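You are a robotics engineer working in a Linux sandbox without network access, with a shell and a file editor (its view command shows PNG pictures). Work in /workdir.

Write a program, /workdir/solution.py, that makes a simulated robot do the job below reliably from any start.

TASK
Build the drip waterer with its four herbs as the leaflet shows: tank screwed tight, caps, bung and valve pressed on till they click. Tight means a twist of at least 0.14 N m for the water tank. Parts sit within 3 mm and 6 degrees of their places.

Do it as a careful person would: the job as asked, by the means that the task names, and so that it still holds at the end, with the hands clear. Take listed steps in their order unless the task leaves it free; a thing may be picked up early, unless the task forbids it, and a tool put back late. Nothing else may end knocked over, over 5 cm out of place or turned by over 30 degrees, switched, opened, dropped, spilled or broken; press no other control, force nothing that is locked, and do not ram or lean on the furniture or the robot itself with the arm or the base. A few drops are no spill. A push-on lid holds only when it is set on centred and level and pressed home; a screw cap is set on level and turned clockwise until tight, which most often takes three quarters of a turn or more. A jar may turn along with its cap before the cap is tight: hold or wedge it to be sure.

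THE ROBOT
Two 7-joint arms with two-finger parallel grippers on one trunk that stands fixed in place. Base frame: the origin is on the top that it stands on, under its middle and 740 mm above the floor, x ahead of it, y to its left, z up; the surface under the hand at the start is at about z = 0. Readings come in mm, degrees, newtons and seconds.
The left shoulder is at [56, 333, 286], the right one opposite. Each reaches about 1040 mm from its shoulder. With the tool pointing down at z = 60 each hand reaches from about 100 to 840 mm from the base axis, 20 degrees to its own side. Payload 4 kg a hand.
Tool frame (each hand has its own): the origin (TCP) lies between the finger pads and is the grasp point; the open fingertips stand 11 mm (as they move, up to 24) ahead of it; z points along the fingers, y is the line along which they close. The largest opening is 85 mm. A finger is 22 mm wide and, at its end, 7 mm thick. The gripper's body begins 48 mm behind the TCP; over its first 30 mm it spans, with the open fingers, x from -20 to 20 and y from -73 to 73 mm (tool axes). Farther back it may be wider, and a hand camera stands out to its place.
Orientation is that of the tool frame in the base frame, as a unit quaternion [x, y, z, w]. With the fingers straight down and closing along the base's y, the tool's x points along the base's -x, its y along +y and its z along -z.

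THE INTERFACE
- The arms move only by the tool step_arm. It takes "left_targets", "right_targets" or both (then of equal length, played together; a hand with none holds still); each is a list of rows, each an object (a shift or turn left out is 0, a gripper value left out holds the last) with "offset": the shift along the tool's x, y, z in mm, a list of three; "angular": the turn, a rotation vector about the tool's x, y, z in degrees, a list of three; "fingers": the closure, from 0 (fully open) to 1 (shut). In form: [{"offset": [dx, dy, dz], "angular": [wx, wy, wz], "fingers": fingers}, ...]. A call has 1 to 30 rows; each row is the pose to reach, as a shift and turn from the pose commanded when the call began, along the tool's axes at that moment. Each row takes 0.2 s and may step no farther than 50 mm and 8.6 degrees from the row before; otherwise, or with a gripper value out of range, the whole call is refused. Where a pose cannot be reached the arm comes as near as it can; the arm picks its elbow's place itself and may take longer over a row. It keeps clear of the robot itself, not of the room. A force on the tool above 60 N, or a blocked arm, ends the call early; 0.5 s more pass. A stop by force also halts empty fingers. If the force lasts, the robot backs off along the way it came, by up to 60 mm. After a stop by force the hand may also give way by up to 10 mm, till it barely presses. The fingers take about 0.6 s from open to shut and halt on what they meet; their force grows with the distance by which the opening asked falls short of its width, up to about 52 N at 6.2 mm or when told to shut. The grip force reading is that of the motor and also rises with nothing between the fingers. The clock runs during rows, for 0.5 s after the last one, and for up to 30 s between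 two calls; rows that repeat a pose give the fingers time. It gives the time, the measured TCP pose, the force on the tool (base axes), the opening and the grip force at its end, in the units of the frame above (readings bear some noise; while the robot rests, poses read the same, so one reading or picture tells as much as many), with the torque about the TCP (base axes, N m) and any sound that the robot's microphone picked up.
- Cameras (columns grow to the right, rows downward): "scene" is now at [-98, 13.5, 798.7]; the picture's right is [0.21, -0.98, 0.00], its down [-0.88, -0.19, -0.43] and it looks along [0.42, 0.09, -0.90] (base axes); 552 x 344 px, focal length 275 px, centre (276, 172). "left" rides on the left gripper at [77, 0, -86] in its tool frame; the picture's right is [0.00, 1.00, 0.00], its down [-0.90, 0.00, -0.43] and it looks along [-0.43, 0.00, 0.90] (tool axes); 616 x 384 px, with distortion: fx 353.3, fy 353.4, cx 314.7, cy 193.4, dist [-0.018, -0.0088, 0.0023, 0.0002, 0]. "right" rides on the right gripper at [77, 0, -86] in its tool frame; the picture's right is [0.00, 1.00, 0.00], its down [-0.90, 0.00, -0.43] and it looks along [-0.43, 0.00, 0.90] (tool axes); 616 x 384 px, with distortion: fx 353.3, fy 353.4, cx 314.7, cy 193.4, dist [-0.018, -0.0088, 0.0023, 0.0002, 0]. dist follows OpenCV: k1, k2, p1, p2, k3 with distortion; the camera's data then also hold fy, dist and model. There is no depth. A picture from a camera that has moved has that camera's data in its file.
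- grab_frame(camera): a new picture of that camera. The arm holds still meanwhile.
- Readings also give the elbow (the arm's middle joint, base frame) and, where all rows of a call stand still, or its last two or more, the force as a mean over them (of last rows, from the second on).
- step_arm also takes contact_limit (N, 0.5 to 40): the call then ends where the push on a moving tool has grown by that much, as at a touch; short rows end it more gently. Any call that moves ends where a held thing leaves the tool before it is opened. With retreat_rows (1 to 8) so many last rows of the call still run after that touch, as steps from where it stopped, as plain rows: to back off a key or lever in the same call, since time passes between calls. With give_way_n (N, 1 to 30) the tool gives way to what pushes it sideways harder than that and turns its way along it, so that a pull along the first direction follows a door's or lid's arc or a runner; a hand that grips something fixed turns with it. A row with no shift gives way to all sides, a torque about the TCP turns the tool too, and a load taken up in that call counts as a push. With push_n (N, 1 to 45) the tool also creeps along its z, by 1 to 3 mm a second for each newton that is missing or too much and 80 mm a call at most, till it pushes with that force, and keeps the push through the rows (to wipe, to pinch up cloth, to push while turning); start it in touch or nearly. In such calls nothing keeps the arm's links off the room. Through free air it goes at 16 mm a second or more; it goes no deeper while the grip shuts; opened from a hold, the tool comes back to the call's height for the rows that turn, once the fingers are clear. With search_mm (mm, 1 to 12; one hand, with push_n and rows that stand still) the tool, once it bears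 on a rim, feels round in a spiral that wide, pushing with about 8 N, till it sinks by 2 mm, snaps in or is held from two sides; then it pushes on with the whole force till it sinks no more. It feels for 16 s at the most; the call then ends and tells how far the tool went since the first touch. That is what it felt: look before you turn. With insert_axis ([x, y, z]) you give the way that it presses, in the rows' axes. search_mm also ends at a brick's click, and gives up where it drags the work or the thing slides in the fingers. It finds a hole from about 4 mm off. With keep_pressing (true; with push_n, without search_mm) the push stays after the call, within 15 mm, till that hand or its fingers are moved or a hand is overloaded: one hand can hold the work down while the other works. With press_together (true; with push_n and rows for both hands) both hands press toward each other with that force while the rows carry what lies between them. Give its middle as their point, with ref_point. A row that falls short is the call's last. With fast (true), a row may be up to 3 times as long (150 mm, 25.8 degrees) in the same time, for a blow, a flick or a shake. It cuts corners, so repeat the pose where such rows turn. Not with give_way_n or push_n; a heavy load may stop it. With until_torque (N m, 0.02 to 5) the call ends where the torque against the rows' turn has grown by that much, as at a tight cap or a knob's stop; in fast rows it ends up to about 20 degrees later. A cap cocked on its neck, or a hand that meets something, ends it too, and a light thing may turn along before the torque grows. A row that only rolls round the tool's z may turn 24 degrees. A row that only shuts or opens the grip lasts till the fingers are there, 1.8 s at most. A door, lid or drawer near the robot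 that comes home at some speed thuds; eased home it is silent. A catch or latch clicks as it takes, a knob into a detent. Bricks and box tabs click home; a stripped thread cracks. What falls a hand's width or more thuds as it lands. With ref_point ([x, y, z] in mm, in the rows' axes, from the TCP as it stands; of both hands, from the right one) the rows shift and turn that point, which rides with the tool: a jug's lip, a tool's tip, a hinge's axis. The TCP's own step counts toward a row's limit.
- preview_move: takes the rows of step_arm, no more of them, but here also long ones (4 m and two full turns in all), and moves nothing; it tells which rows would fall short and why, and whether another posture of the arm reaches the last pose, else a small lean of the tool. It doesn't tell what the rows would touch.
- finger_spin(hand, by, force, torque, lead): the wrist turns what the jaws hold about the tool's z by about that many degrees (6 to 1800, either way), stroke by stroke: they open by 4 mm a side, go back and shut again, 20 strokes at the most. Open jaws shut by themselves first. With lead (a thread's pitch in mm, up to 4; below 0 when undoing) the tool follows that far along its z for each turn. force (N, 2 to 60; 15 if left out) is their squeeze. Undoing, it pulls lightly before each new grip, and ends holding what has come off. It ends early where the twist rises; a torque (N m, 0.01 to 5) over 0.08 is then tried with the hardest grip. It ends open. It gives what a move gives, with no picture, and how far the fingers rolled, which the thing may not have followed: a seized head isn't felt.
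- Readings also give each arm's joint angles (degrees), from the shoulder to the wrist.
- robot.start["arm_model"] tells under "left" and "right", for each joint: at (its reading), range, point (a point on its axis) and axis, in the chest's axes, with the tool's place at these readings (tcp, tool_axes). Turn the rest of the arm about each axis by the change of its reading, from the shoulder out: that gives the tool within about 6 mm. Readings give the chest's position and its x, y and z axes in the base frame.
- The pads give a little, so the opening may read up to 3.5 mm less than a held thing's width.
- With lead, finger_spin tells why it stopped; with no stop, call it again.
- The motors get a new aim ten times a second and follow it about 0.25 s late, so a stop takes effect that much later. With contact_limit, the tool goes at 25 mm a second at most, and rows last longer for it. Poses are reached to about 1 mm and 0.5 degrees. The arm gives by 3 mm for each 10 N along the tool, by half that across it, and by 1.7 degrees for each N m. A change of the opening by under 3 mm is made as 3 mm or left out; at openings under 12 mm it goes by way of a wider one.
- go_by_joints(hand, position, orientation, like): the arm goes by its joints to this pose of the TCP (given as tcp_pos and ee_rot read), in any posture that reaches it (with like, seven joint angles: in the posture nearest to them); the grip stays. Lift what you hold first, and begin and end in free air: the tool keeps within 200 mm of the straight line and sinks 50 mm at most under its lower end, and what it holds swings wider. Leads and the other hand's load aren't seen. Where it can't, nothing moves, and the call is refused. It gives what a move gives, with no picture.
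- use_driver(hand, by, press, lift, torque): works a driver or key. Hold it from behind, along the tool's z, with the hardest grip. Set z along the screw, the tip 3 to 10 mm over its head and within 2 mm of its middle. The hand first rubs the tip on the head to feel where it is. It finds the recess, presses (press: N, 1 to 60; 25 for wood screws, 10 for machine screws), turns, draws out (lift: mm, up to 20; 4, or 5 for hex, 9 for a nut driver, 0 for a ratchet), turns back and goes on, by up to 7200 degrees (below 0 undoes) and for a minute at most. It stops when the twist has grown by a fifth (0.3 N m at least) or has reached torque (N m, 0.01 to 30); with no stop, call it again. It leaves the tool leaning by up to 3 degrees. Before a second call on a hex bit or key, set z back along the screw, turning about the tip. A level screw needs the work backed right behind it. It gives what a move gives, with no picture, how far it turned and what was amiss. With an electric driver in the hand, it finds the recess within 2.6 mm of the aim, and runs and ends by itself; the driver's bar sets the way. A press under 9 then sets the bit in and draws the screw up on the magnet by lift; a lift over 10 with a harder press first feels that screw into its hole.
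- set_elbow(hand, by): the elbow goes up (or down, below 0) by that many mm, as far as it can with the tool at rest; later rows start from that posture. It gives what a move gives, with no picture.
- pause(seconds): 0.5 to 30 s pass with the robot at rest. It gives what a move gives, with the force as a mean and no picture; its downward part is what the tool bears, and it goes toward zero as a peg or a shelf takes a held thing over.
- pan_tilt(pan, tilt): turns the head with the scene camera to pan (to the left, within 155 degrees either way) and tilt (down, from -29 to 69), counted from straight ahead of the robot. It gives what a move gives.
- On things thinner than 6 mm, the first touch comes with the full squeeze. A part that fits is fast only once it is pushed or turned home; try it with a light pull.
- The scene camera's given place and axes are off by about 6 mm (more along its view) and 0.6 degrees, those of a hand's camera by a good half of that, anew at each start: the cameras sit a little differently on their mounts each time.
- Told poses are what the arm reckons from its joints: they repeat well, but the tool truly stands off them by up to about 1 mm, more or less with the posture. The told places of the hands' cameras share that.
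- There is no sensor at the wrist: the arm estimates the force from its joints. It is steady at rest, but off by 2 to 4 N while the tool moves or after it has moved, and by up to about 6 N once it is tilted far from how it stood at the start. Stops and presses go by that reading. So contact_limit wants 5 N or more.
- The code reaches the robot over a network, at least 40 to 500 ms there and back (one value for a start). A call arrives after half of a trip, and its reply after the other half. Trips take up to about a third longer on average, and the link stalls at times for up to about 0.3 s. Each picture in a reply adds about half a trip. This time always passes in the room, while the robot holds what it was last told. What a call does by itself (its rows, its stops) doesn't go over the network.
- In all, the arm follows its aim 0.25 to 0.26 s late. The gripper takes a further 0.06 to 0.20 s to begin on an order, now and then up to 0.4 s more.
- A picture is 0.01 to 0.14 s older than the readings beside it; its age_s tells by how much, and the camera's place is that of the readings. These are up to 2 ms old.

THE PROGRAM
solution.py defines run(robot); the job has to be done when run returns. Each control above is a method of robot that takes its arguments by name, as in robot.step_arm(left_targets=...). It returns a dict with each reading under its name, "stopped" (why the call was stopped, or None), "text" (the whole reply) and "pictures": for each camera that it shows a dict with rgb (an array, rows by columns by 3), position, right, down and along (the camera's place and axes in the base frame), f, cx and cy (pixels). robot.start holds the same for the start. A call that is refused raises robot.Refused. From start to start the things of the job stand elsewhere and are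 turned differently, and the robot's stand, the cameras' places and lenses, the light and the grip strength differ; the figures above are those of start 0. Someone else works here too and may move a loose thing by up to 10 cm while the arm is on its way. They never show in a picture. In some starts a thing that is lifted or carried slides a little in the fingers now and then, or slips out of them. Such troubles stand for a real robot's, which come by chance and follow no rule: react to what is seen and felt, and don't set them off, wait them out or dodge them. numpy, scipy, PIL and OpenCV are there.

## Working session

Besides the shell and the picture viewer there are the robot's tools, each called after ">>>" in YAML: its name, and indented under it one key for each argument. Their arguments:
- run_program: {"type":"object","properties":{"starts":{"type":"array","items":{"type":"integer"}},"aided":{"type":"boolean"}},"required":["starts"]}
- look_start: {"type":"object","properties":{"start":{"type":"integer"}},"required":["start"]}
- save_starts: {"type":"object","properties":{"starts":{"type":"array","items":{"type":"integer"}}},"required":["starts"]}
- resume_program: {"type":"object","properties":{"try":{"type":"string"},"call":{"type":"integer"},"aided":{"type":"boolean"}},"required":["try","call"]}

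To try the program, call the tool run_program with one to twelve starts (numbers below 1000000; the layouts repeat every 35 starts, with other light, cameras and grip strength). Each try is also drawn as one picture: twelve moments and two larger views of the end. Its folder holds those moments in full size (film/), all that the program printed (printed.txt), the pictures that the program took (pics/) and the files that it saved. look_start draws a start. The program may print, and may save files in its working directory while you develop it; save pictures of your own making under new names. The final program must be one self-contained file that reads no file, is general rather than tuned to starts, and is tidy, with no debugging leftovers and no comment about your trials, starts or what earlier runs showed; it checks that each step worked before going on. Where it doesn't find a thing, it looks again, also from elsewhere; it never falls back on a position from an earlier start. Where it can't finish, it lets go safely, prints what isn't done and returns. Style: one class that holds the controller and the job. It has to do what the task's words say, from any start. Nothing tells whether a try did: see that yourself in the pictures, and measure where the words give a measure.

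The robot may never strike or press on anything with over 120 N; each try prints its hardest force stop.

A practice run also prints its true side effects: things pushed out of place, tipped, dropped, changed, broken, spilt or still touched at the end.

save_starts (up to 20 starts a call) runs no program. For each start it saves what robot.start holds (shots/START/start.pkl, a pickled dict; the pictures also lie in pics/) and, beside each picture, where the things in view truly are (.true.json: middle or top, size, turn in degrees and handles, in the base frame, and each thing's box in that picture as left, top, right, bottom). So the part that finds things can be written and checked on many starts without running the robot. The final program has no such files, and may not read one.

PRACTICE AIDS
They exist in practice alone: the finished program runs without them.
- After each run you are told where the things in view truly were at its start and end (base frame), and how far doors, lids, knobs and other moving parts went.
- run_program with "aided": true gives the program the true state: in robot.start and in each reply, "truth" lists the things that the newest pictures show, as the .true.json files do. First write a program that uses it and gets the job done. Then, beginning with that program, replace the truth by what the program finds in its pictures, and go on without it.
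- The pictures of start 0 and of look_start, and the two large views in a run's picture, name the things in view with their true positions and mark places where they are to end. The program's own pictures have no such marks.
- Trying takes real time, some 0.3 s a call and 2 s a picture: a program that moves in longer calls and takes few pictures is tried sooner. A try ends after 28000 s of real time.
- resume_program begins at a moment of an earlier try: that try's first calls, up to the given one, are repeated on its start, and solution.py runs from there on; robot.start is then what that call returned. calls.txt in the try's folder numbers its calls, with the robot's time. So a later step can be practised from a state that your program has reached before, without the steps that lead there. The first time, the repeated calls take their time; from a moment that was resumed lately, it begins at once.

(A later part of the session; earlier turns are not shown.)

```bash
cd /workdir && cat src/d_arm.py
```

```text
class Builder:
    """The controller of both arms, and the job."""

    def __init__(self, robot):
        self.robot = robot
        self.readings = dict(robot.start)
        self.arms = {hand: self.arm_model(hand) for hand in HANDS}
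        self.things = []
        self.held = None
        self.heard = ""
        self.random = np.random.default_rng(0)

    # ------------------------------------------------------------------- kinematics

    def arm_model(self, hand):
        model, chest = self.readings["arm_model"][hand], np.array(self.readings["chest position"]) * UP
        axes, tool = unit(np.array(model["axis"], float)), shift(*np.add(model["tcp"], chest))
        tool[:3, :3] = Rotation.from_matrix(np.transpose(model["tool_axes"])).as_matrix()
        arm = Record(hand=hand, at=np.array(model["at"]), axes=axes, points=np.add(model["point"], chest), tool=tool,
                     limits=np.array(model["range"], float), cross=np.array([np.cross(np.eye(3), a) for a in axes]),
                     mount=None, trust=0.0, parked=False)
        arm.limits[1, 0] = -55
        straight, points, axes = (value[0] for value in self.forward(arm, np.zeros((1, 7))))
        arm.straight, arm.signs = straight[:3, :3], np.sign(axes[range(7), [2, 1, 2, 1, 2, 1, 2]])
        arm.shoulder = np.r_[points[0, :2], points[1, 2]]
        arm.lengths = np.diff([points[1, 2], points[3, 2], points[5, 2], straight[2, 3]])
        arm.column = [lathe([(0, 48), (230, 48)], at=shift(*points[0, :2])),
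                      lathe([(200, 70), (340, 70)], at=shift(*points[0, :2]))]
        return arm

    @staticmethod
    def forward(arm, joints):
        """Tool poses, and the joints' points and axes, for rows of joint angles."""
        angles = np.radians(joints - arm.at)[:, :, None, None]
        turns = np.eye(3) + np.sin(angles) * arm.cross + (1 - np.cos(angles)) * (arm.cross @ arm.cross)
        pose, points, axes = np.tile(np.eye(4), (len(joints), 1, 1)), [], []
        for k in range(7):
            points.append(pose[:, :3, :3] @ arm.points[k] + pose[:, :3, 3])
            axes.append(pose[:, :3, :3] @ arm.axes[k])
            pose[:, :3, :3] = pose[:, :3, :3] @ turns[:, k]
            pose[:, :3, 3] = points[k] - pose[:, :3, :3] @ arm.points[k]
        return pose @ arm.tool, np.stack(points, 1), np.stack(axes, 1)

    def follow(self, arm, joints, tools, rounds=5):
        """Moves the joints by the least amount to the tool poses; also tells which get there."""
        for _ in range(rounds):
            now, points, axes = self.forward(arm, joints)
            spin = tools[:, :3, :3] @ now[:, :3, :3].transpose(0, 2, 1)
            error = np.c_[(tools - now)[:, :3, 3] / 1000, (spin - spin.transpose(0, 2, 1))[:, [2, 0, 1], [1, 2, 0]] / 2]
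            slopes = np.concatenate([np.cross(axes, now[:, None, :3, 3] - points) / 1000, axes], 2)
            square = slopes.transpose(0, 2, 1) @ slopes + 1e-5 * np.eye(6)
            step = np.degrees(slopes @ np.linalg.solve(square, error[..., None]))[..., 0]
            joints = joints + step * np.minimum(1, 20 / (np.abs(step).max(1, keepdims=True) + 1e-9))
        spare = np.minimum(joints - arm.limits[:, 0], arm.limits[:, 1] - joints)
        return joints, (np.abs(error).max(1) < 1e-3) & np.all(spare > [6, 4, 6, 2.5, 6, 4, 6], 1) & (joints[:, 3] > 16)

    def postures(self, arm, tools):
        """Joint angles that reach the tool poses, with the elbow swung to many places, and each one's pose."""
        upper, fore, hand = arm.lengths
        reach = tools[:, :3, 3] - hand * tools[:, :3, 2] - arm.shoulder
        bends = ((reach ** 2).sum(1) - upper ** 2 - fore ** 2) / (2 * upper * fore)
        pairs = grid(np.flatnonzero((bends > -0.85) & (bends < 0.97)), np.arange(-90, 91, 18))
        index, swing = pairs[:, 0], np.radians(pairs[:, 1:])
        bend, out = np.arccos(bends[index, None]), unit(reach[index])
        high = unit(UP - out * out[:, 2:])
        high = np.cos(swing) * high + np.sin(swing) * np.cross(out, high)
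        lift = np.arctan2(fore * np.sin(bend), upper + fore * np.cos(bend))
        frames = [np.stack([np.sin(a) * out - np.cos(a) * high, np.cross(high, out),
                            np.cos(a) * out + np.sin(a) * high], 2) for a in (lift, lift - bend)]
        wrist = frames[1].transpose(0, 2, 1) @ tools[index, :3, :3] @ arm.straight.T
        seeds = np.vstack([np.c_[a, bend, b] for a in zyz(frames[0]) for b in zyz(wrist)])
        index = np.tile(index, 4)
        joints, good = self.follow(arm, (np.degrees(seeds) * arm.signs + 180) % 360 - 180, tools[index], 4)
        return joints[good], index[good]

    # --------------------------------------------------------------------- readings

    def joints(self, arm):
        return np.array(self.readings[arm.hand + "_joint angles"], float)

    def tool(self, arm):
        pose = shift(*self.readings[arm.hand + "_tcp_pos"])
        pose[:3, :3] = Rotation.from_quat(self.readings[arm.hand + "_ee_rot"]).as_matrix()
        return pose

    def opening(self, arm):
        return float(np.clip(self.readings[arm.hand + "_opening"], 0, 85))

    def other(self, arm):
        return self.arms[HANDS[arm.hand == HANDS[0]]]

    # ------------------------------------------------------------------- free space

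    def links(self, arm, joints):
        """The upper arm and the forearm."""
        points = self.forward(arm, joints[None])[1][0]
        pieces = []
        for start, end, radius in ((points[1], points[3], 68), (points[3], points[5], 62)):
            at = shift(*start) @ turn(*angle(UP, end - start) * unit(np.cross(UP, end - start)))
            pieces.append(lathe([(-50, radius), (np.linalg.norm(end - start) + 50, radius)], at=at, sides=8))
        return pieces

    def solids(self, arm=None, without=(), seeing=False, now=True):
        """What is in the way of an arm or a camera: now, or else once the other arm is parked."""
        placed = [(thing.pose, piece) for thing in self.things
                  if not any(thing is skipped for skipped in without) and thing.state != ("unseen" if seeing else "held")
                  for piece in SHAPES[thing.kind].pieces]
        placed += [(np.eye(4), piece) for piece in (MAST if seeing else MAST + HEAD_ROOM)]
        for each in self.arms.values():
            placed += [(np.eye(4), piece) for piece in each.column]
            if seeing or each is not arm:
                placed += [(np.eye(4), piece) for piece in self.links(each, self.joints(each) if now else PARKED)]
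            if seeing or (now and each is not arm):
                body = HAND_BODY[:1] if each is arm else HAND_BODY
                placed += [(self.tool(each), piece) for piece in body + fingers(self.opening(each))]
        return gather(placed)

    @staticmethod
    def hand_balls(opening, cargo=None):
        """Balls that fill the hand and what it carries, a (kind, pose in the tool) pair."""
        centres, radii = balls(fingers(opening) + HAND_BODY)
        if cargo is None:
            return centres, radii
        inner, sizes = balls(SHAPES[cargo[0]].pieces)
        return np.vstack([centres, apply(cargo[1], inner)]), np.r_[radii, sizes]

    @staticmethod
    def hand_gaps(tools, hand, solids):
        """Room between the hand, at each tool pose, and each of the solids near it."""
        centres, radii = hand
        size = (np.linalg.norm(centres + 110 * UP, axis=1) + radii).max()
        near = (gaps(apply(tools, -110 * UP[None]), np.array([size]), solids) < 40).any(0)
        near[0] = True
        return gaps(apply(tools, centres), radii, Record(**{key: part[near] for key, part in vars(solids).items()}))

    def arm_gaps(self, arm, joints, solids):
        """The least room between the links and the solids, or between the hand and its own upper arm."""
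        tools, points, _ = self.forward(arm, joints)
        shoulder, elbow, wrist = points[:, 1, None], points[:, 3, None], points[:, 5, None]
        upper = shoulder + np.array([0.45, 0.65, 0.85, 1])[:, None] * (elbow - shoulder)
        fore = elbow + np.array([0.2, 0.4, 0.6, 0.8, 1])[:, None] * (wrist - elbow)
        room = gaps(np.concatenate([upper, fore], 1), np.array([55, 55, 68, 74, 66, 52, 50, 58, 64.0]), solids).min(1)
        hand = apply(tools, np.array([[0, 0, -10], [0, 0, -80], [55, 0, -120], [0, 0, -190.0]]))
        own = np.linalg.norm(hand[:, :, None] - upper[:, None], axis=3).min((1, 2)) - 125
        return np.minimum(room, own)

    def options(self, arm, starts, ends, hands, solids, near=0.5):
        """Postures for straight moves from the start poses to the end poses, with their costs in seconds.

        hands: the hand's balls on the way and at the end.
        """
        steps = [(starts, hands[0], 8.0), (0.6 * starts + 0.4 * ends, hands[0], near),
                 (0.25 * starts + 0.75 * ends, hands[0], near), (ends, hands[0], near), (ends, hands[1], near)]
        alive, cost = np.arange(len(starts)), np.zeros(len(starts))
        for tools, hand, least in steps[::-1]:
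            if len(alive):
                room = self.hand_gaps(tools[alive], hand, solids)
                cost[alive] += 2 * np.exp(-np.maximum(room[:, 1:], 0) / 6).sum(1)
                alive = alive[room.min(1) > least]
        first, index = self.postures(arm, starts[alive])
        index = alive[index]
        last, good = self.follow(arm, first, ends[index], 4)
        first, last, index = first[good], last[good], index[good]
        if not len(index):
            return None
        room = np.minimum(self.arm_gaps(arm, first, solids), self.arm_gaps(arm, last, solids))
        spare = np.minimum(*(np.minimum(q - arm.limits[:, 0], arm.limits[:, 1] - q) for q in (first, last)))
        cost = (cost[index] + 20 * np.exp(-room / 25) + (8 * np.exp(-spare / [12, 6, 12, 3, 12, 6, 12])).sum(1)
                + np.exp(-np.minimum(np.abs(first), np.abs(last))[:, [1, 5]] / 10) @ [4, 12]
                + np.abs(last - first).max(1) / 8)
        good = room > 12
        return Record(joints=first[good], index=index[good], cost=cost[good]) if good.any() else None

    @staticmethod
    def duration(a, b):
        return cdist(np.atleast_2d(a), np.atleast_2d(b), "chebyshev") / 20

    def route(self, arm, goal):
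        """Joint angles to pass on a free way from here to the goal, or None."""
        solids = self.solids(arm)
        cargo = (self.held.thing.kind, self.held.grip) if self.held and self.held.arm is arm else None
        hand = self.hand_balls(self.opening(arm), cargo)

        def room(joints):
            tools = self.forward(arm, joints)[0]
            free = np.minimum(self.hand_gaps(tools, hand, solids).min(1), self.arm_gaps(arm, joints, solids))
            return np.minimum(free, tools[:, 0, 3] - self.one("bench").pose[0, 3] - BAY[0, 0]) if cargo else free

        def passable(a, b):
            tcp = self.forward(arm, np.linspace(a, b, 9))[0][:, :3, 3]
            length = max(np.linalg.norm(np.diff(tcp, axis=0), axis=1).sum(), 4 * np.abs(b - a).max())
            joints = np.linspace(a, b, 3 + int(length / 14))
            from_ends = np.abs(joints[:, None] - ends).max(2)
            needed = np.minimum(16, (at_ends - 1 + 0.7 * from_ends).min(1))
            return all(np.all(room(joints[k::3]) > needed[k::3]) for k in (1, 0, 2))

        ends = np.array([self.joints(arm), goal])
        at_ends, tools, nodes, raised = room(ends), self.forward(arm, ends)[0], [ends], ends
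        for height in (50, 110, 180, 260):
            raised, good = self.follow(arm, raised, shift(z=height) @ tools, 6)
            nodes.append(raised[good])
        nodes, verdicts = np.vstack(nodes), {}
        for scatter in (0, 10, 20, 30, 45, 15, 60):
            if scatter:
                share = np.clip(self.random.uniform(-0.4, 1.4, (80, 1)), 0, 1)
                extra = ends[0] + share * (ends[1] - ends[0]) + self.random.normal(0, scatter, (80, 7))
                extra = np.clip(extra, arm.limits[:, 0] + 10, arm.limits[:, 1] - 10)
                nodes = np.vstack([nodes, extra[room(extra) > 30][:24]])
            times = self.duration(nodes, nodes) + cdist(nodes, nodes) / 200 + 1
            for (a, b), verdict in verdicts.items():
                times[a, b] = times[b, a] = times[a, b] * verdict
            for _ in range(40):
                before = dijkstra(times, indices=0, return_predecessors=True)[1]
                if before[1] < 0:
                    break
                path = [1]
                while path[0]:
                    path.insert(0, before[path[0]])
                for a, b in zip(path, path[1:]):
                    if (a, b) not in verdicts:
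                        verdicts[a, b] = passable(nodes[a], nodes[b])
                    if not verdicts[a, b]:
                        times[a, b] = times[b, a] = 0
                        break
                else:
                    return nodes[path[1:]]
        return None

    # ----------------------------------------------------------------------- motion

    def command(self, name, **arguments):
        """Calls the robot, keeps the readings and notices when a held part has gone."""
        reply = getattr(self.robot, name)(**arguments)
        self.readings.update(reply)
        self.heard += reply.get("heard") or ""
        if self.held:
            arm, thing = self.held.arm, self.held.thing
            thing.pose = self.tool(arm) @ self.held.grip
            if self.opening(arm) < self.held.width - 3.4:
                self.forget(thing)
                self.held = None
                raise RuntimeError(f"the {thing.kind} slipped out of the fingers")
        return reply

    def glide(self, arm, *goals, pace=30.0, opening=None, **limits):
        """Moves the tool straight to each pose in turn, by up to pace mm a row."""
        moves = [np.zeros(6)]
        for goal in goals:
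            move = untwist(inverse(self.tool(arm)) @ goal)
            way = move - moves[-1]
            count = int(max(np.linalg.norm(way[:3]) / pace, np.linalg.norm(way[3:]) / 6)) + 1
            moves += list(np.linspace(moves[-1], move, count + 1)[1:])
        grip = {} if opening is None else {"fingers": float(np.clip(1 - opening / 85, 0, 1))}
        rows = [{"offset": list(move[:3]), "angular": list(move[3:]), **grip} for move in moves[1:]]
        return self.command("step_arm", **{arm.hand + "_targets": rows}, **limits)

    def set_fingers(self, arm, opening):
        rows = [{"fingers": float(np.clip(1 - opening / 85, 0, 1))}] * 2
        return self.command("step_arm", **{arm.hand + "_targets": rows})

    def swing(self, arm, goal, stride=140):
        """Moves straight in the joints, in short pieces, as only their ends are sure to lie on that line."""
        start = self.joints(arm)
        tcp = self.forward(arm, np.linspace(start, goal, 11))[0][:, :3, 3]
        length = np.linalg.norm(np.diff(tcp, axis=0), axis=1).sum() / (2 if tcp[:, 2].min() > 400 else 1)
        count = int(max(length, 2 * np.abs(goal - start).max()) / stride) + 1
        for joints in np.linspace(start, goal, count + 1)[1:]:
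            tool = self.forward(arm, joints[None])[0][0]
            try:
                reply = self.command("go_by_joints", hand=arm.hand, position=list(tool[:3, 3]), like=list(joints),
                                     orientation=list(Rotation.from_matrix(tool[:3, :3]).as_quat()))
            except self.robot.Refused as refusal:
                if stride < 30:
                    raise RuntimeError(f"a move was refused: {refusal}") from refusal
                self.swing(arm, joints, stride / 2.5)
            else:
                wanted, reached = self.forward(arm, np.array([joints, self.joints(arm)]))[1]
                if reply["stopped"] or np.abs(wanted - reached).max() > 60:
                    raise RuntimeError(f"a move fell short: {reply['stopped']}")

    def travel(self, arm, choices):
        """Goes to the cheapest of the postures that has a free way to it; tells which, or None."""
        goals, costs = choices.joints, choices.cost.copy()
        for _ in range(4):
            best = np.argmin(costs)
            if np.isinf(costs[best]):
                break
            way = self.route(arm, goals[best])
            if way is not None:
                for joints in way:
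                    self.swing(arm, joints)
                return best
            costs[np.abs(goals - goals[best]).max(1) < 35] = np.inf
        return None

    def park(self, arm):
        """Raises the arm over its own shoulder, where it is out of the other's way."""
        goals = np.array([PARKED + [pan, 0, 0, 0, 0, 0, roll] for pan in (0, -15, 15) for roll in range(-135, 136, 45)])
        room = self.hand_gaps(self.forward(arm, goals)[0], self.hand_balls(85), self.solids(arm)).min(1)
        costs = np.where(room > 20, np.abs(goals - self.joints(arm))[:, 6] / 20 + np.abs(goals[:, 0]), np.inf)
        arm.parked = self.travel(arm, Record(joints=goals, cost=costs)) is not None

    def handover(self, arm):
        """What it costs to work with this arm next."""
        return 12 * (not self.other(arm).parked)

    def engage(self, arm):
        """Makes an arm the working one, with the other parked."""
        if not self.other(arm).parked:
            self.park(self.other(arm))
        arm.parked = False
```

```bash
cd /workdir && cat src/e_look.py src/f_find.py
```

```text
    # ---------------------------------------------------------------------- looking

    def one(self, kind):
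        found = [thing for thing in self.things if thing.kind == kind]
        return min(found, key=lambda thing: thing.state == "loose", default=None)

    def add(self, kind, pose, state):
        self.things.append(Record(kind=kind, pose=pose, state=state, parent=None, range=1000.0, quality=1.0,
                                  misses=dict.fromkeys(HANDS, 0)))
        return self.things[-1]

    def forget(self, *gone):
        self.things = [thing for thing in self.things if not any(thing is each for each in gone)]

    def picture(self, arm=None):
        """A new picture from a hand's camera, or else from the head's."""
        name = arm.hand if arm else "scene"
        shot = self.robot.grab_frame(camera=name)["pictures"][name]
        camera = shift(*shot["position"])
        camera[:3, :3] = Rotation.from_matrix(np.c_[shot["right"], shot["down"], shot["along"]]).as_matrix()
        rgb = cv2.GaussianBlur(shot["rgb"].astype(np.float32), (0, 0), 0.6)
        view = Record(arm=arm, camera=camera, rgb=rgb, logs=np.log(rgb + 8),
                      focal=np.array([shot["f"], shot.get("fy", shot["f"])]), centre=np.array([shot["cx"], shot["cy"]]),
                      distortion=np.array(shot.get("dist", np.zeros(5)), float))
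        if arm:
            self.calibrate(view)
        return view

    def calibrate(self, view):
        """Corrects a hand camera's place by where the open fingers show in its pictures."""
        arm, tool = view.arm, self.tool(view.arm)
        if arm.mount is None:
            arm.mount = inverse(tool) @ view.camera
        if arm.trust < 0.93 and self.opening(arm) > 84.5:
            fit = align(view, gather([(np.eye(4), MAST[0])]), "open hand", tool, [3, 3, 3, 0, 0, 0.3], tool, reach=7)
            if fit.support > max(0.6, arm.trust):
                arm.mount, arm.trust = inverse(fit.pose) @ view.camera, fit.support
        view.camera = tool @ arm.mount

    def find_bench(self):
        """Finds the bench's far right corner, where the wood ends against the walls."""
        pitch, depth = 5, 800
        xs, ys = np.arange(-450, 1100, pitch), np.arange(-1500, 600, pitch)
        close = (np.abs(xs - 200) < 250)[:, None] & (np.abs(ys) < 420)
        wood = np.zeros((len(xs), len(ys)))
        pan = self.readings["head pan, tilt"][0]
        for aim in (pan - 35, pan):
            self.command("pan_tilt", pan=aim, tilt=62)
            view = self.picture()
            shown = from_above(view, open_pixels(view, self.solids(seeing=True)).astype(np.float32), xs, ys, 0) > 0.9
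            warmth = from_above(view, view.logs[..., 0] - view.logs[..., 1], xs, ys, 0)
            usual = np.percentile(warmth[shown & close], 60) if (shown & close).any() else 0.3
            wood += shown * np.clip(warmth - usual + 0.055, -0.04, 0.04)
        total = np.cumsum(np.cumsum(wood[:, ::-1], 1)[:, ::-1], 0)
        inside = total[depth // pitch:] - total[:-depth // pitch]
        row, column = np.unravel_index(np.argmax(inside), inside.shape)
        self.add("bench", shift(xs[row] + depth, ys[column]), "fixed")

    def viewpoints(self, arm, target, distances, avoid, now):
        """Postures in which the arm's camera shows the target well."""
        cameras = np.array([shift(*target) @ turn(z=bearing) @ turn(y=lean) @ shift(z=distance) @ turn(z=yaw - bearing)
                            @ turn(x=172) for distance in distances for lean in (0, 20, 38)
                            for bearing in (range(0, 360, 60) if lean else [0]) for yaw in range(0, 360, 45)])
        tools, rays = cameras @ inverse(CAMERA), cameras[:, :3, 3] - target
        blocking = self.solids(arm, self.of_state("unseen") + [self.one("base")], now=now)
        sight = gaps(target + np.linspace(0.2, 1, 14)[:, None] * rays[:, None], np.zeros(14), blocking).min(1)
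        keep = (tools[:, 2, 2] < -0.5) & (tools[:, 0, 3] > -40) & (sight > min(8, sight.max() - 1))
        tools, rays, hand = tools[keep], rays[keep], self.hand_balls(85)
        found = self.options(arm, tools, tools, (hand, hand), self.solids(arm, now=now), near=15)
        if found:
            extra = angle(rays, UP) / 8 + np.maximum(0, 150 - tools[:, 2, 3]) / 2
            for tool in avoid:
                extra += np.maximum(0, 100 - angle(tools[:, :3, 1], tool[:3, 1])) / 4
            found.cost += extra[found.index] + self.duration(self.joints(arm), found.joints)[0]
        return found

    def look_at(self, target, distances, arm=None, avoid=()):
        """Takes a picture of a point with the arm that does it best, not from the tool poses to avoid."""
        target = np.array(target, float)
        arms = [arm]
        if arm is None:
            costs = [(self.viewpoints(each, target, distances, avoid, False), each) for each in self.arms.values()]
            costs = [(found.cost.min() + self.handover(each), each) for found, each in costs if found]
            arms = [each for _, each in sorted(costs, key=lambda pair: pair[0])]
        for each in arms:
            self.engage(each)
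            found = self.viewpoints(each, target, distances, avoid, True)
            if found and self.travel(each, found) is not None:
                return self.picture(each)
        return None

    def sweep(self, cells, centre, distances, radius=190):
        """Yields pictures until every cell of the bench top has been in one, or can't be seen."""
        while len(cells):
            crowd = (cdist(cells, cells) < radius).sum(1)
            target = cells[np.argmax(crowd - np.linalg.norm(cells - centre, axis=1) / 12)]
            view = self.look_at(target, distances)
            done = np.linalg.norm(cells - target, axis=1) < 45
            if view:
                eye, solids = view.camera[:3, 3], self.solids(view.arm, self.of_state("loose"), seeing=True)
                done |= (framed(view, project(view, cells), 30) & ~hidden(eye, cells + 20 * UP, solids, pad=12)
                         & (angle(eye - cells, UP) < 45))
                yield view
            cells = cells[~done]

    def of_state(self, *states):
        return [thing for thing in self.things if thing.state in states]

    def bay_cells(self, pitch=40):
        """Points all over the free bench top between the right wall and the neighbouring kit."""
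        cells = grid(*(np.arange(low + pitch / 2, high, pitch) for low, high in BAY.T), [0.0])
        cells = apply(self.one("bench").pose, cells)
        solids = self.solids(without=self.of_state("unseen", "loose"), now=False)
        return cells[gaps(cells[:, None] + 22 * UP, np.zeros(1), solids).min(1) > 15]

    # ---------------------------------------------------------------------- finding

    def update(self, thing, pose):
        """Gives a thing a new pose; what sits on it goes along."""
        for child in self.things:
            if child.parent is thing:
                self.update(child, pose @ inverse(thing.pose) @ child.pose)
        thing.pose = pose

    def fit(self, view, thing, spread, frame=None, reach=3.0):
        return align(view, self.solids(view.arm, [thing], seeing=True), thing.kind, thing.pose, spread, frame, reach)

    def colours(self, view, past):
        """The evidence in a picture, where it shows this kit's bay past the given things."""
        solids = self.solids(view.arm, past, seeing=True)
        return evidence(view, open_pixels(view, solids, self.one("bench").pose))

    def find_fixture(self, kind, guess, distances, slack, swivel, past):
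        """Finds a large thing within slack mm and swivel degrees of a guessed pose, looking past known things."""
        best, tools = None, []
        for _ in range(3):
            view = self.look_at(guess[:3, 3], distances, avoid=tools)
            if view:
                tools.append(self.tool(view.arm))
                maps, pose = self.colours(view, past), guess
                for room, turns in ((slack, range(-swivel, swivel + 1, 3)), (15, np.arange(-2, 2.1, 0.5))):
                    found = match(view, maps, kind, [pose @ turn(z=by) for by in turns], room, size=160)
                    pose = found.pose
                found.view = view
                best = found if best is None or found.quality > best.quality else best
                if found.quality > 0.5 and found.shown > 0.8:
                    break
        if best is None or best.quality < 0.25:
            raise RuntimeError(f"the {kind} wasn't found")
        return best

    def find_base(self, centre):
        """Sweeps the bench outward from a point till the base shows, and gives its pose but for quarter turns."""
        for view in self.sweep(self.bay_cells(), centre, (520, 600)):
            maps = self.colours(view, self.of_state("loose"))
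            for place in blobs(view, maps, "base", "plate")[:2]:
                found = recognise(view, maps, "base", *place[:2], 70)
                if found.shown > 0.7 and found.quality > 0.5:
                    return found.pose
        raise RuntimeError("the base wasn't found")

    def measure_base(self):
        """Measures the base from close by, and tells its sides apart by the drain hole."""
        base, tools, holes = self.one("base"), [], np.zeros(4)
        for _ in range(4):
            view = self.look_at(base.pose[:3, 3] + 25 * UP, (280, 340), avoid=tools)
            if view:
                tools.append(self.tool(view.arm))
                fit = self.fit(view, base, [8, 8, 0, 0, 0, 3], reach=12)
                if fit.support > 0.45:
                    base.pose, solids = fit.pose, self.solids(view.arm, [base], seeing=True)
                    turns = [base.pose @ turn(z=by) for by in (0, 90, 180, 270)]
                    holes += [hollow(view, solids, pose @ DRAIN @ shift(z=28.5), 5.9) for pose in turns]
                    if np.diff(np.sort(holes))[-1] > 0.25:
                        base.pose = turns[np.argmax(holes)]
                        return
        raise RuntimeError("the base's drain wasn't found")

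    def find_rack(self, guess):
        """Finds the rack, and with it the post that stands in it."""
        found = self.find_fixture("rack", guess, (400, 480), 110, 9, [self.one("rack")])
        rack = self.one("rack") or self.add("rack", found.pose, "fixed")
        self.update(rack, found.pose)
        if not self.one("post"):
            self.add("post", rack.pose @ POST_IN_RACK, "loose").parent = rack
        self.update(rack, self.fit(found.view, rack, [3, 3, 0, 0, 0, 1], reach=4).pose)

    def spot(self, view):
        """Brings the list of loose parts up to date with a picture; the closer and fuller view counts."""
        known = [thing for thing in self.of_state("loose") if SHAPES[thing.kind].count]
        maps, eye = self.colours(view, known), view.camera[:3, 3]
        known = [thing for thing in known if framed(view, project(view, middle(thing.kind, thing.pose)[None]), 0)[0]]
        for thing in known:
            thing.shown = match(view, maps, thing.kind, [thing.pose], 0).shown
        for found in sightings(view, maps, [(thing.kind, middle(thing.kind, thing.pose)) for thing in known]):
            body = gather([(found.pose, piece) for piece in SHAPES[found.kind].pieces])
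            there = [thing for thing in self.of_state("loose") if SHAPES[thing.kind].count
                     and gaps(middle(thing.kind, thing.pose)[None, None], np.zeros(1), body).min() < 8]
            distance = np.linalg.norm(middle(found.kind, found.pose) - eye) / found.shown ** 3
            for thing in there:
                thing.shown = 0
            if all(distance / found.quality < 1.2 * thing.range / thing.quality for thing in there):
                same = next((thing for thing in there if thing.kind == found.kind), None)
                same = same or self.add(found.kind, found.pose, "loose")
                same.pose, same.range, same.quality = same_turn(same, found.pose), distance, found.quality
                self.forget(*(thing for thing in there if thing is not same))
        self.forget(*(thing for thing in known if thing.shown > 0.8
                      and np.linalg.norm(thing.pose[:3, 3] - eye) < max(330, 0.9 * thing.range)))

    def loose(self, kind):
        return [thing for thing in self.of_state("loose") if thing.kind == kind]

    def search(self, kind, centre):
        """Sweeps the bench outward from a point till a part of this kind shows."""
        for distances in ((400, 480), (330, 380)):
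            for view in self.sweep(self.bay_cells(), centre, distances):
                self.spot(view)
                if self.loose(kind):
                    return
        raise RuntimeError(f"no {kind} was found")

    def survey(self):
        """Finds the bench, what stands on it and all parts, keeping above whatever isn't seen yet."""
        self.find_bench()
        bench = self.one("bench")
        tall, low = (self.add(kind, bench.pose, "unseen") for kind in ("tall things", "low things"))
        for arm in self.arms.values():
            self.glide(arm, shift(z=max(0, 370 - self.tool(arm)[2, 3])) @ self.tool(arm), opening=85)
        leaflet = self.find_fixture("leaflet", bench.pose @ LEAFLET_ON_BENCH, (540, 620), 110, 9, []).pose
        self.add("leaflet", leaflet, "fixed")
        self.forget(tall)
        self.find_rack(bench.pose @ RACK_ON_BENCH)
        low.pose = shift(z=-80) @ bench.pose
        self.add("base", self.find_base(leaflet[:3, 3] - [240, 30, 0]), "fixed")
        self.measure_base()
        for view in self.sweep(self.bay_cells(), self.one("base").pose[:3, 3], (430, 520)):
            self.spot(view)
        self.forget(low)

    def confirm(self, view, thing):
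        """Measures a loose part from close by; tells whether it is still there."""
        self.spot(view)
        if not any(thing is each for each in self.things):
            return False
        round_ = not SHAPES[thing.kind].square and abs(thing.pose[2, 2]) > 0.9
        fit = self.fit(view, thing, [1.5, 1.5, 0, 0, 0, 0.3] if thing.parent else [3, 3, 0, 0, 0, 4 * (not round_)],
                       reach=4)
        if fit.support > 0.3:
            thing.pose = fit.pose
        elif thing.parent:
            self.find_rack(thing.parent.pose)
        else:
            self.forget(thing)
        return fit.support > 0.3
```

```bash
cd /workdir && cat src/g_handle.py src/h_job.py
```

```text
    # --------------------------------------------------------------------- handling

    def descents(self, arm, width, ends, rise, solids):
        """Postures for coming down to any of the tool poses round a part, with the opening to use."""
        found = None
        for opening, extra in ((width + 15, 0), (width + 7, 6)):
            hands = self.hand_balls(opening), self.hand_balls(width)
            more = self.options(arm, shift(z=rise) @ ends, ends, hands, solids)
            if more:
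                more.cost, more.opening = more.cost + extra, np.full(len(more.cost), opening)
                found = join([found, more])
            if found and found.cost.min() < 6:
                break
        return found

    def plan(self, arm, kind, pose, goal, solids, seated):
        """Ways for an arm to pick a part up such that it can then set it down at the goal."""
        form, slants, ways = SHAPES[kind], [], []
        for lean, roll in itertools.product([0] if seated and kind == "tank" else range(-165, 181, 15), (0, 15, 30)):
            froms, tos = spun(kind, pose, lean, roll), spun(kind, goal, lean)
            if len(froms) and len(tos):
                tilt = max(angle((poses[0] @ pointing(0, lean))[:3, 2], -UP) for poses in (froms, tos))
                if tilt < angle(pose[:3, 2], goal[:3, 2]) + (47 if seated else 65):
                    slants.append((tilt / 3 + roll, lean, froms, tos))
        for grasp in form.grasps[:1 if seated else None]:
            for cost, lean, froms, tos in sorted(slants, key=lambda each: each[0]):
                if any(way.cost.min() < cost + 8 for way in ways):
                    break
                floors = [above_bench(froms[0]), (UP, form.reach) if seated else above_bench(tos[0])]
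                grip, share = hold(kind, grasp, lean, floors)
                picks = share > 0.3 and self.descents(arm, grasp[2], froms @ grip, HOVER, solids)
                places = picks and self.descents(arm, grasp[2], tos @ grip, 50, solids)
                if places:
                    onward = (self.duration(picks.joints, places.joints) + places.cost).min(1)
                    picks.cost += cost + onward + 25 * (1 - share)
                    picks.spins, picks.grips = inverse(pose) @ froms[picks.index], np.tile(grip, (len(onward), 1, 1))
                    picks.widths = np.full(len(onward), grasp[2])
                    ways.append(picks)
            if ways:
                break
        return join(ways)

    def reach(self, arm, ways):
        if not ways:
            return None
        ways.cost += self.duration(self.joints(arm), ways.joints)[0]
        return self.travel(arm, ways)

    def pick(self, arm, thing, goal, seated):
        """Looks at a part from close by and lifts it; tells whether it is then in the hand."""
        self.engage(arm)
        ways = self.plan(arm, thing.kind, thing.pose, goal, self.solids(arm, [thing]), seated)
        if ways:
            ways.cost += 5 * thing.misses[arm.hand] * self.random.random(len(ways.cost))
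        best = self.reach(arm, ways)
        thing.misses[arm.hand] += PATIENCE if best is None else 1
        if best is None:
            return False
        width = ways.widths[best]
        if self.opening(arm) < width + 25:
            self.set_fingers(arm, 85)
        hover, view = self.tool(arm), self.picture(arm)
        if not self.confirm(view, thing):
            return False
        end = thing.pose @ ways.spins[best] @ ways.grips[best]
        off = untwist(inverse(hover) @ shift(z=HOVER) @ end)
        room = self.hand_gaps(end[None], self.hand_balls(ways.opening[best]), self.solids(arm, [thing]))
        if np.linalg.norm(off[:3]) > 20 or np.linalg.norm(off[3:]) > 12 or room.min() < -0.5:
            return False
        self.glide(arm, shift(z=HOVER - 10) @ end, shift(z=HOVER - 20) @ end, opening=ways.opening[best])
        if not self.glide(arm, end, pace=15, contact_limit=8)["stopped"] or self.tool(arm)[2, 3] < end[2, 3] + 1.5:
            self.set_fingers(arm, width - SHAPES[thing.kind].squeeze)
            if abs(self.opening(arm) - width + 0.5) < 2.2:
                rest = untwist(inverse(self.tool(arm)) @ end) * [1, 0, 1, 0, 1, 0]
                self.held = Record(arm=arm, thing=thing, width=width, grip=twist(rest) @ inverse(ways.grips[best]))
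                thing.state, thing.parent = "held", None
            else:
                self.set_fingers(arm, ways.opening[best])
        self.glide(arm, shift(z=HOVER) @ end, pace=15)
        return bool(self.held)

    def carry(self, goal, rise, across=np.zeros(3)):
        """Brings the held part to rise above the goal, best with the jaws square to across; tells the part's
        turn there and how far to open."""
        arm, thing, grip = self.held.arm, self.held.thing, self.held.grip
        poses = spun(thing.kind, goal, np.degrees(np.arctan2(grip[2, 0], -grip[2, 2])))
        ways = self.descents(arm, self.held.width, poses @ inverse(grip), rise, self.solids(arm))
        if ways:
            ways.cost += 20 * np.abs(poses[ways.index, :3, 1] @ across)
        best = self.reach(arm, ways)
        return None if best is None else (inverse(goal) @ poses[ways.index[best]], ways.opening[best])

    def fit_held(self, view, grip, spread):
        """Fits the held part, starting from a pose in the tool."""
        tool, thing = self.tool(self.held.arm), self.held.thing
        thing.pose = tool @ grip
        return self.fit(view, thing, spread, tool @ shift(z=fingertip(self.held.width) - 12))

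    def measure_held(self, view):
        """Measures how the part lies in the fingers; it counts as slid only if that fits clearly better."""
        held, tool = self.held, self.tool(self.held.arm)
        stayed = self.fit_held(view, held.grip, [0.8, 0.8, 0.5, 0.3, 1, 0.3])
        slid = max((self.fit_held(view, shift(x, 0, z) @ held.grip, [3, 0.8, 3, 0.3, 2.5, 0.3])
                    for x, z in ((0, 0), (0, 4), (0, 8), (0, -4), (4, 0), (-4, 0), (8, 0), (-8, 0))),
                   key=lambda fit: fit.support)
        best = slid if slid.support > stayed.support + 0.15 else stayed
        if best.support > 0.35:
            held.grip = inverse(tool) @ best.pose
        held.thing.pose = tool @ held.grip

    def let_go(self, opening, state, rise):
        arm, thing = self.held.arm, self.held.thing
        self.held, thing.state = None, state
        self.set_fingers(arm, opening)
        self.glide(arm, shift(z=rise) @ self.tool(arm), pace=12)

    def put_down(self, goals):
        """Sets the held part on the bench, at the first of the goals that it can be brought to."""
        arm, thing = self.held.arm, self.held.thing
        for goal in goals:
            there = self.carry(goal, 50)
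            if there:
                self.measure_held(self.picture(arm))
                end = goal @ there[0] @ inverse(self.held.grip)
                self.glide(arm, shift(z=10) @ end, shift(z=-1) @ end, pace=10, contact_limit=5)
                thing.pose = goal
                self.let_go(there[1], "loose", HOVER)
                return
        raise RuntimeError(f"there is no place to put the {thing.kind} down")

    # --------------------------------------------------------------------- fetching

    def choose(self, things, goal, seated):
        """The cheapest pair of an arm and one of the parts for a move to the goal, with its cost; or None."""
        pairs = []
        for thing, arm in itertools.product(things, sorted(self.arms.values(), key=self.handover)):
            extra = self.handover(arm) + 8 * max(0, thing.misses[arm.hand] - 1)
            if thing.misses[arm.hand] < PATIENCE and all(cost > extra + 15 for cost, _, _ in pairs):
                ways = self.plan(arm, thing.kind, thing.pose, goal, self.solids(arm, [thing], now=False), seated)
                if ways:
                    pairs.append((ways.cost.min() + extra + 30 * (1 - thing.quality), arm, thing))
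        return min(pairs, key=lambda pair: pair[0], default=None)

    def room_at(self, places, thing):
        """How much room a hand would have round a part at these places on the bench."""
        bench = self.one("bench")
        above = gaps(places[:, None] + 200 * UP, np.zeros(1), self.solids(without=[thing], now=False)).min(1)
        beside = gaps(places[:, None] + 30 * UP, np.zeros(1), self.solids(without=[thing, bench], now=False)).min(1)
        inside = apply(inverse(bench.pose), places)[:, :2]
        return np.min([above - 60, beside, np.minimum(inside - BAY[0], BAY[1] - inside).min(1)], axis=0)

    def clearings(self, thing, goal):
        """Yields resting poses at roomy places for a part on its way to the goal, the handiest first."""
        cells = self.bay_cells(25)
        scores = np.minimum(self.room_at(cells, thing), 90) - cdist(cells, [goal[:3, 3], thing.pose[:3, 3]]).sum(1) / 20
        for _ in range(12):
            place = cells[np.argmax(scores)]
            scores[np.linalg.norm(cells - place, axis=1) < 90] = -np.inf
            for tilt in SHAPES[thing.kind].lays:
                for heading in range(0, 360 if tilt else 1, 90):
                    yield resting(thing.kind, tilt, heading, *place[:2])

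    def onward(self, thing, pose, goal):
        """What it would cost to bring a part from this pose to the goal, if need be by standing it up."""
        start, misses = thing.pose, thing.misses
        thing.pose, thing.misses = pose, dict.fromkeys(HANDS, 0)
        way, extra = self.choose([thing], goal, True), 0
        if not way and pose[2, 2] < 0.9 and 0 in SHAPES[thing.kind].lays:
            way, extra = self.choose([thing], resting(thing.kind, 0, 0, *middle(thing.kind, pose)[:2]), False), 60
        thing.pose, thing.misses = start, misses
        return way[0] + extra if way else 1000

    def grippable(self, thing):
        return any(thing.misses[arm.hand] < PATIENCE
                   and self.plan(arm, thing.kind, thing.pose, thing.pose, self.solids(arm, [thing], now=False), False)
                   for arm in self.arms.values())

    def relay(self, thing, goal):
        """Moves or turns a part on the bench such that it can then go to the goal; tells if there is a way."""
        plans = []
        for pose in self.clearings(thing, goal) if self.grippable(thing) else []:
            there = self.choose([thing], pose, False)
            if there:
                plans.append((there[0] + self.onward(thing, pose, goal), there[1], pose))
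            costs = sorted(plan[0] for plan in plans if plan[0] < 1000)
            if len(costs) > 3 or (costs and costs[0] < 70):
                break
        if plans:
            _, arm, pose = min(plans, key=lambda plan: plan[0])
            if self.pick(arm, thing, pose, False):
                self.put_down(itertools.chain([pose], self.clearings(thing, goal)))
                thing.misses = dict.fromkeys(HANDS, 0)
        return bool(plans)

    def shoves(self, thing, way):
        """Poses of the shut hand, with its tips on the bench, from which it can push a part along a way."""
        hand, centre = self.hand_balls(0), middle(thing.kind, thing.pose) * [1, 1, 0]
        tools = np.array([turn(z=a) @ turn(y=tilt) @ pointing(yaw, 0) for a, tilt in [(0, 0)] + list(
            itertools.product(range(0, 360, 45), (20, 38, 55))) for yaw in range(0, 360, 90)])
        tips = apply(tools, grid([-PAD_HALF, PAD_HALF], [-7, 7], [fingertip(0)]))
        tools[:, :3, 3] = centre - tips.mean(1) * [1, 1, 0] + (1.5 - tips[..., 2:].min(1)) * UP
        body = gather([(thing.pose, piece) for piece in SHAPES[thing.kind].pieces])
        for _ in range(40):
            tools[self.hand_gaps(tools, hand, body).min(1) < 3, :3, 3] -= 2.5 * unit(way)
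        solids = self.solids(without=[thing], now=False)
        for move in (0.3 * way, 0.6 * way, way, way + 50 * UP):
            tools = tools[self.hand_gaps(shift(*move) @ tools, hand, solids).min(1) > 1] if len(tools) else tools
        return tools

    def nudge(self, thing):
        """Pushes a part that can't be gripped a little way toward more room; tells if there is a way."""
        ways, hand = 60 * unit(circle(1, 0, 24)), self.hand_balls(0)
        centre, (inner, radii) = middle(thing.kind, thing.pose), balls(SHAPES[thing.kind].pieces)
        passed = apply(thing.pose, inner) + np.linspace(0, ways, 5).reshape(-1, 1, 3)
        free = gaps(passed, radii, self.solids(without=[thing, self.one("bench")], now=False)).min(1).reshape(5, -1)
        scores = self.room_at(centre * [1, 1, 0] + 1.5 * ways, thing) + 10 * self.random.random(len(ways))
        for way in ways[[k for k in np.argsort(-scores) if free[1:, k].min() > min(free[0, k], 3) - 1.5][:12]]:
            tools = self.shoves(thing, way)
            for arm in sorted(self.arms.values(), key=self.handover) if len(tools) else []:
                solids = self.solids(arm, now=False)
                found = self.options(arm, shift(z=HOVER) @ tools, tools, (hand, hand), solids)
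                if found:
                    last, good = self.follow(arm, found.joints, shift(*way) @ tools[found.index], 6)
                    found.cost += angle(tools[found.index, :3, 2], -UP) / 4
                    found.cost[~good | (self.arm_gaps(arm, last, solids) < 12)] = np.inf
                if found and np.isfinite(found.cost.min()):
                    self.engage(arm)
                    self.set_fingers(arm, 0)
                    best = self.reach(arm, found)
                    if best is not None:
                        self.shove(arm, thing, tools[found.index[best]], way)
                        return True
        return False

    def shove(self, arm, thing, start, way):
        """Comes down behind a part, pushes it along, and looks where it has got to."""
        hover = self.tool(arm)
        self.glide(arm, shift(z=25) @ start, pace=20)
        if not self.glide(arm, start, pace=5, contact_limit=6)["stopped"] or self.tool(arm)[2, 3] < start[2, 3] + 2:
            self.glide(arm, shift(*way + UP) @ self.tool(arm), pace=5, contact_limit=10)
            thing.pose = shift(*0.8 * (self.tool(arm) - start)[:3, 3] * [1, 1, 0]) @ thing.pose
        self.glide(arm, shift(*-5 * unit(way)) @ self.tool(arm), shift(z=40) @ self.tool(arm), hover, pace=15)
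        thing.range, thing.misses = 1000.0, dict.fromkeys(HANDS, 0)
        view = self.look_at(middle(thing.kind, thing.pose), (260, 320))
        if view:
            self.spot(view)

    def fetch(self, kind, goal):
        """Gets a part of this kind into a hand, held such that it can go to the goal."""
        centre = goal[:3, 3]
        for _ in range(10):
            if not self.loose(kind):
                self.search(kind, centre * [1, 1, 0])
            things = self.loose(kind)
            best = self.choose(things, goal, True)
            thing = best[2] if best else things[self.random.integers(len(things))]
            centre = thing.pose[:3, 3]
            if best and self.pick(best[1], thing, goal, True):
                return
            if not best and not self.relay(thing, goal) and not self.nudge(thing):
                self.forget(thing)
                raise RuntimeError(f"the {kind} is out of reach")
        raise RuntimeError(f"no {kind} could be picked up")

    # ---------------------------------------------------------------------- fitting

    def push(self, arm, force, move=np.zeros(6), **extra):
        """Presses straight down, while the tool makes a move that is given in the base's axes."""
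        axes = self.tool(arm)[:3, :3]
        rows = [{"offset": list(share * move[:3] @ axes), "angular": list(share * move[3:] @ axes)}
                for share in (0.25, 0.5, 0.75, 1, 1, 1)]
        return self.command("step_arm", **{arm.hand + "_targets": rows}, push_n=force, insert_axis=list(-axes[2]),
                            **extra)

    def locate(self, view, thing):
        """Measures a piece of the waterer anew, by what bears it if it is hidden; None if it isn't where it was.

        The cross and what it bears can rock on the post; that tilt is in the pose given, but isn't kept.
        """
        frame, rock = shift(*middle(thing.kind, thing.pose)), 1.2 * (thing.kind != "base")
        if thing.kind != "post":
            fit = self.fit(view, thing, [2, 2, 0.7, rock, rock, 0.7 * SHAPES[thing.kind].square], frame, reach=4)
            if fit.support > 0.3:
                self.update(thing, frame @ twist(fit.change * [1, 1, 0, 0, 0, 1]) @ inverse(frame) @ thing.pose)
                return fit.pose
        seen = self.locate(view, thing.parent) if thing.parent else None
        return None if seen is None else seen @ inverse(thing.parent.pose) @ thing.pose

    def insert(self, step, parent, spin):
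        """Lowers the held part into its seat; tells whether the waterer was still there to take it."""
        arm, thing = self.held.arm, self.held.thing
        firm = step.parent != "cross" or step.fixing == "screw"

        def left():
            return thing.pose[2, 3] - (parent.pose @ step.seat)[2, 3]

        for attempt, aside in enumerate((0, 0, 2.5, -2.5)):
            view = self.picture(arm)
            self.measure_held(view)
            seen = self.locate(view, parent)
            if seen is None:
                return False
            end = seen @ step.seat @ spin @ inverse(self.held.grip)
            end = shift(*aside * np.cross(UP, end[:3, 1])) @ end
            self.glide(arm, shift(z=step.depth + 4) @ end, pace=10)
            self.glide(arm, shift(z=step.drop - 1.5) @ end, pace=3, contact_limit=6)
            self.note(f"left {left():.1f}")
            if firm and left() > 1.5:
                self.push(arm, 12, **({"search_mm": 3} if attempt and left() > step.entry + 1 else {}))
                self.note(f"pushed, left {left():.1f}")
            if left() < step.entry:
                return True
            self.glide(arm, shift(z=step.depth + 12) @ end, pace=4)
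        raise RuntimeError(f"the {thing.kind} doesn't go in")

    def press(self, arm, forces, tip):
        """Pushes harder and harder till a snap has been heard, then eases off.

        tip: the level direction in which the seat tips under the push, or zeros; the hand tips along.
        """
        move = np.r_[6 * tip, 11 * np.cross(UP, tip)]
        self.push(arm, 12, move)
        for force in forces:
            if "snap" not in self.heard:
                self.push(arm, force)
                self.note(f"pressed {force}")
        self.push(arm, 6, -move)
        self.note("eased")

    def press_on_top(self, arm, thing, tip):
        """Presses a part home with the shut fingertips."""
        tool, top = self.tool(arm), apply(thing.pose, UP[None] * SHAPES[thing.kind].points.max(0))[0]
        low = np.clip(-5 * tool[2, 0], -1, 1) * PAD_HALF
        end = shift(*top - apply(tool, np.array([[low, 0, fingertip(0)]]))[0]) @ tool
        self.glide(arm, shift(z=12) @ end, pace=10, opening=0)
        self.glide(arm, shift(z=-6) @ end, pace=3, contact_limit=6)
        self.press(arm, (25, 35, 45, 45), tip)
        self.glide(arm, shift(z=15) @ end, tool, pace=10)

    def screw(self, arm):
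        """Turns the held part till it is tight; if it jams at once, it is taken off again."""
        held, self.held, rolled = self.held, None, 0
        for _ in range(5):
            reply = self.command("finger_spin", hand=arm.hand, by=900, force=20, torque=TIGHT, lead=PITCH)
            rolled += reply["fingers rolled"]
            if "torque asked" in (reply["stopped"] or ""):
                break
        else:
            raise RuntimeError(f"the {held.thing.kind} doesn't get tight")
        self.note(f"spun {rolled}")
        if rolled < 270:
            self.command("finger_spin", hand=arm.hand, by=-rolled - 90, force=20, lead=-PITCH)
            self.set_fingers(arm, held.width - SHAPES[held.thing.kind].squeeze)
            self.held = held
            self.glide(arm, shift(z=30) @ self.tool(arm), pace=5)
            raise RuntimeError(f"the {held.thing.kind} sat askew on its thread")
        self.held = held

    def sits(self, arm, thing):
        """Tells whether a part shows in its seat, from here or else from two more places."""
        view, tools = self.picture(arm), []
        for _ in range(3):
            if view:
                fit = self.fit(view, thing, [1.5, 1.5, 3, 1.5, 1.5, 0.5 * SHAPES[thing.kind].square], reach=5)
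                if fit.support > 0.38:
                    return True
                tools.append(self.tool(view.arm))
            view = self.look_at(middle(thing.kind, thing.pose), (220, 280), avoid=tools)
        return False

    def install(self, step):
        """Carries out one step of the leaflet; tells whether it is done."""
        parent = self.one(step.parent)
        goal = shift(z=step.drop) @ parent.pose @ step.seat
        if not self.held:
            self.fetch(step.kind, goal)
        arm, thing = self.held.arm, self.held.thing
        tip = unit((goal - parent.pose)[:3, 3] * [1, 1, 0]) * (step.kind == "cap")
        there = self.carry(goal, step.depth - step.drop + 20, tip)
        if not there:
            self.put_down(self.clearings(thing, goal))
            return False
        spin, opening = there
        self.heard = ""
        if not self.insert(step, parent, spin):
            self.find_again(arm)
            return False
        if step.fixing == "press":
            self.press(arm, (20, 27, 34), tip)
        elif step.fixing == "screw":
            self.screw(arm)
        self.let_go(opening, "seated", 60)
        thing.pose, thing.parent = parent.pose @ step.seat @ spin, parent
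        if not self.sits(arm, thing):
            self.forget(thing)
            raise RuntimeError(f"the {thing.kind} isn't in its seat")
        if step.fixing == "press" and "snap" not in self.heard:
            self.press_on_top(arm, thing, tip)
        return True

    def find_again(self, arm):
        """Finds the waterer, as far as it is built, after it has been moved."""
        base, built = self.one("base"), self.of_state("seated")
        self.glide(arm, shift(z=60) @ self.tool(arm))
        SHAPES["waterer"] = shape([moved(piece, inverse(base.pose) @ thing.pose)
                                   for thing in [base] + built for piece in SHAPES[thing.kind].pieces])
        found = self.find_fixture("waterer", base.pose, (540, 620), 130, 45, [base] + built)
        self.update(base, found.pose)
        self.update(base, self.fit(found.view, base, [8, 8, 0, 0, 0, 3], reach=10).pose)

    def build(self, steps):
        for step in steps:
            for _ in range(5):
                try:
                    if self.install(step):
                        break
                except RuntimeError as trouble:
                    print(trouble)
            else:
                return False
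        return True
```

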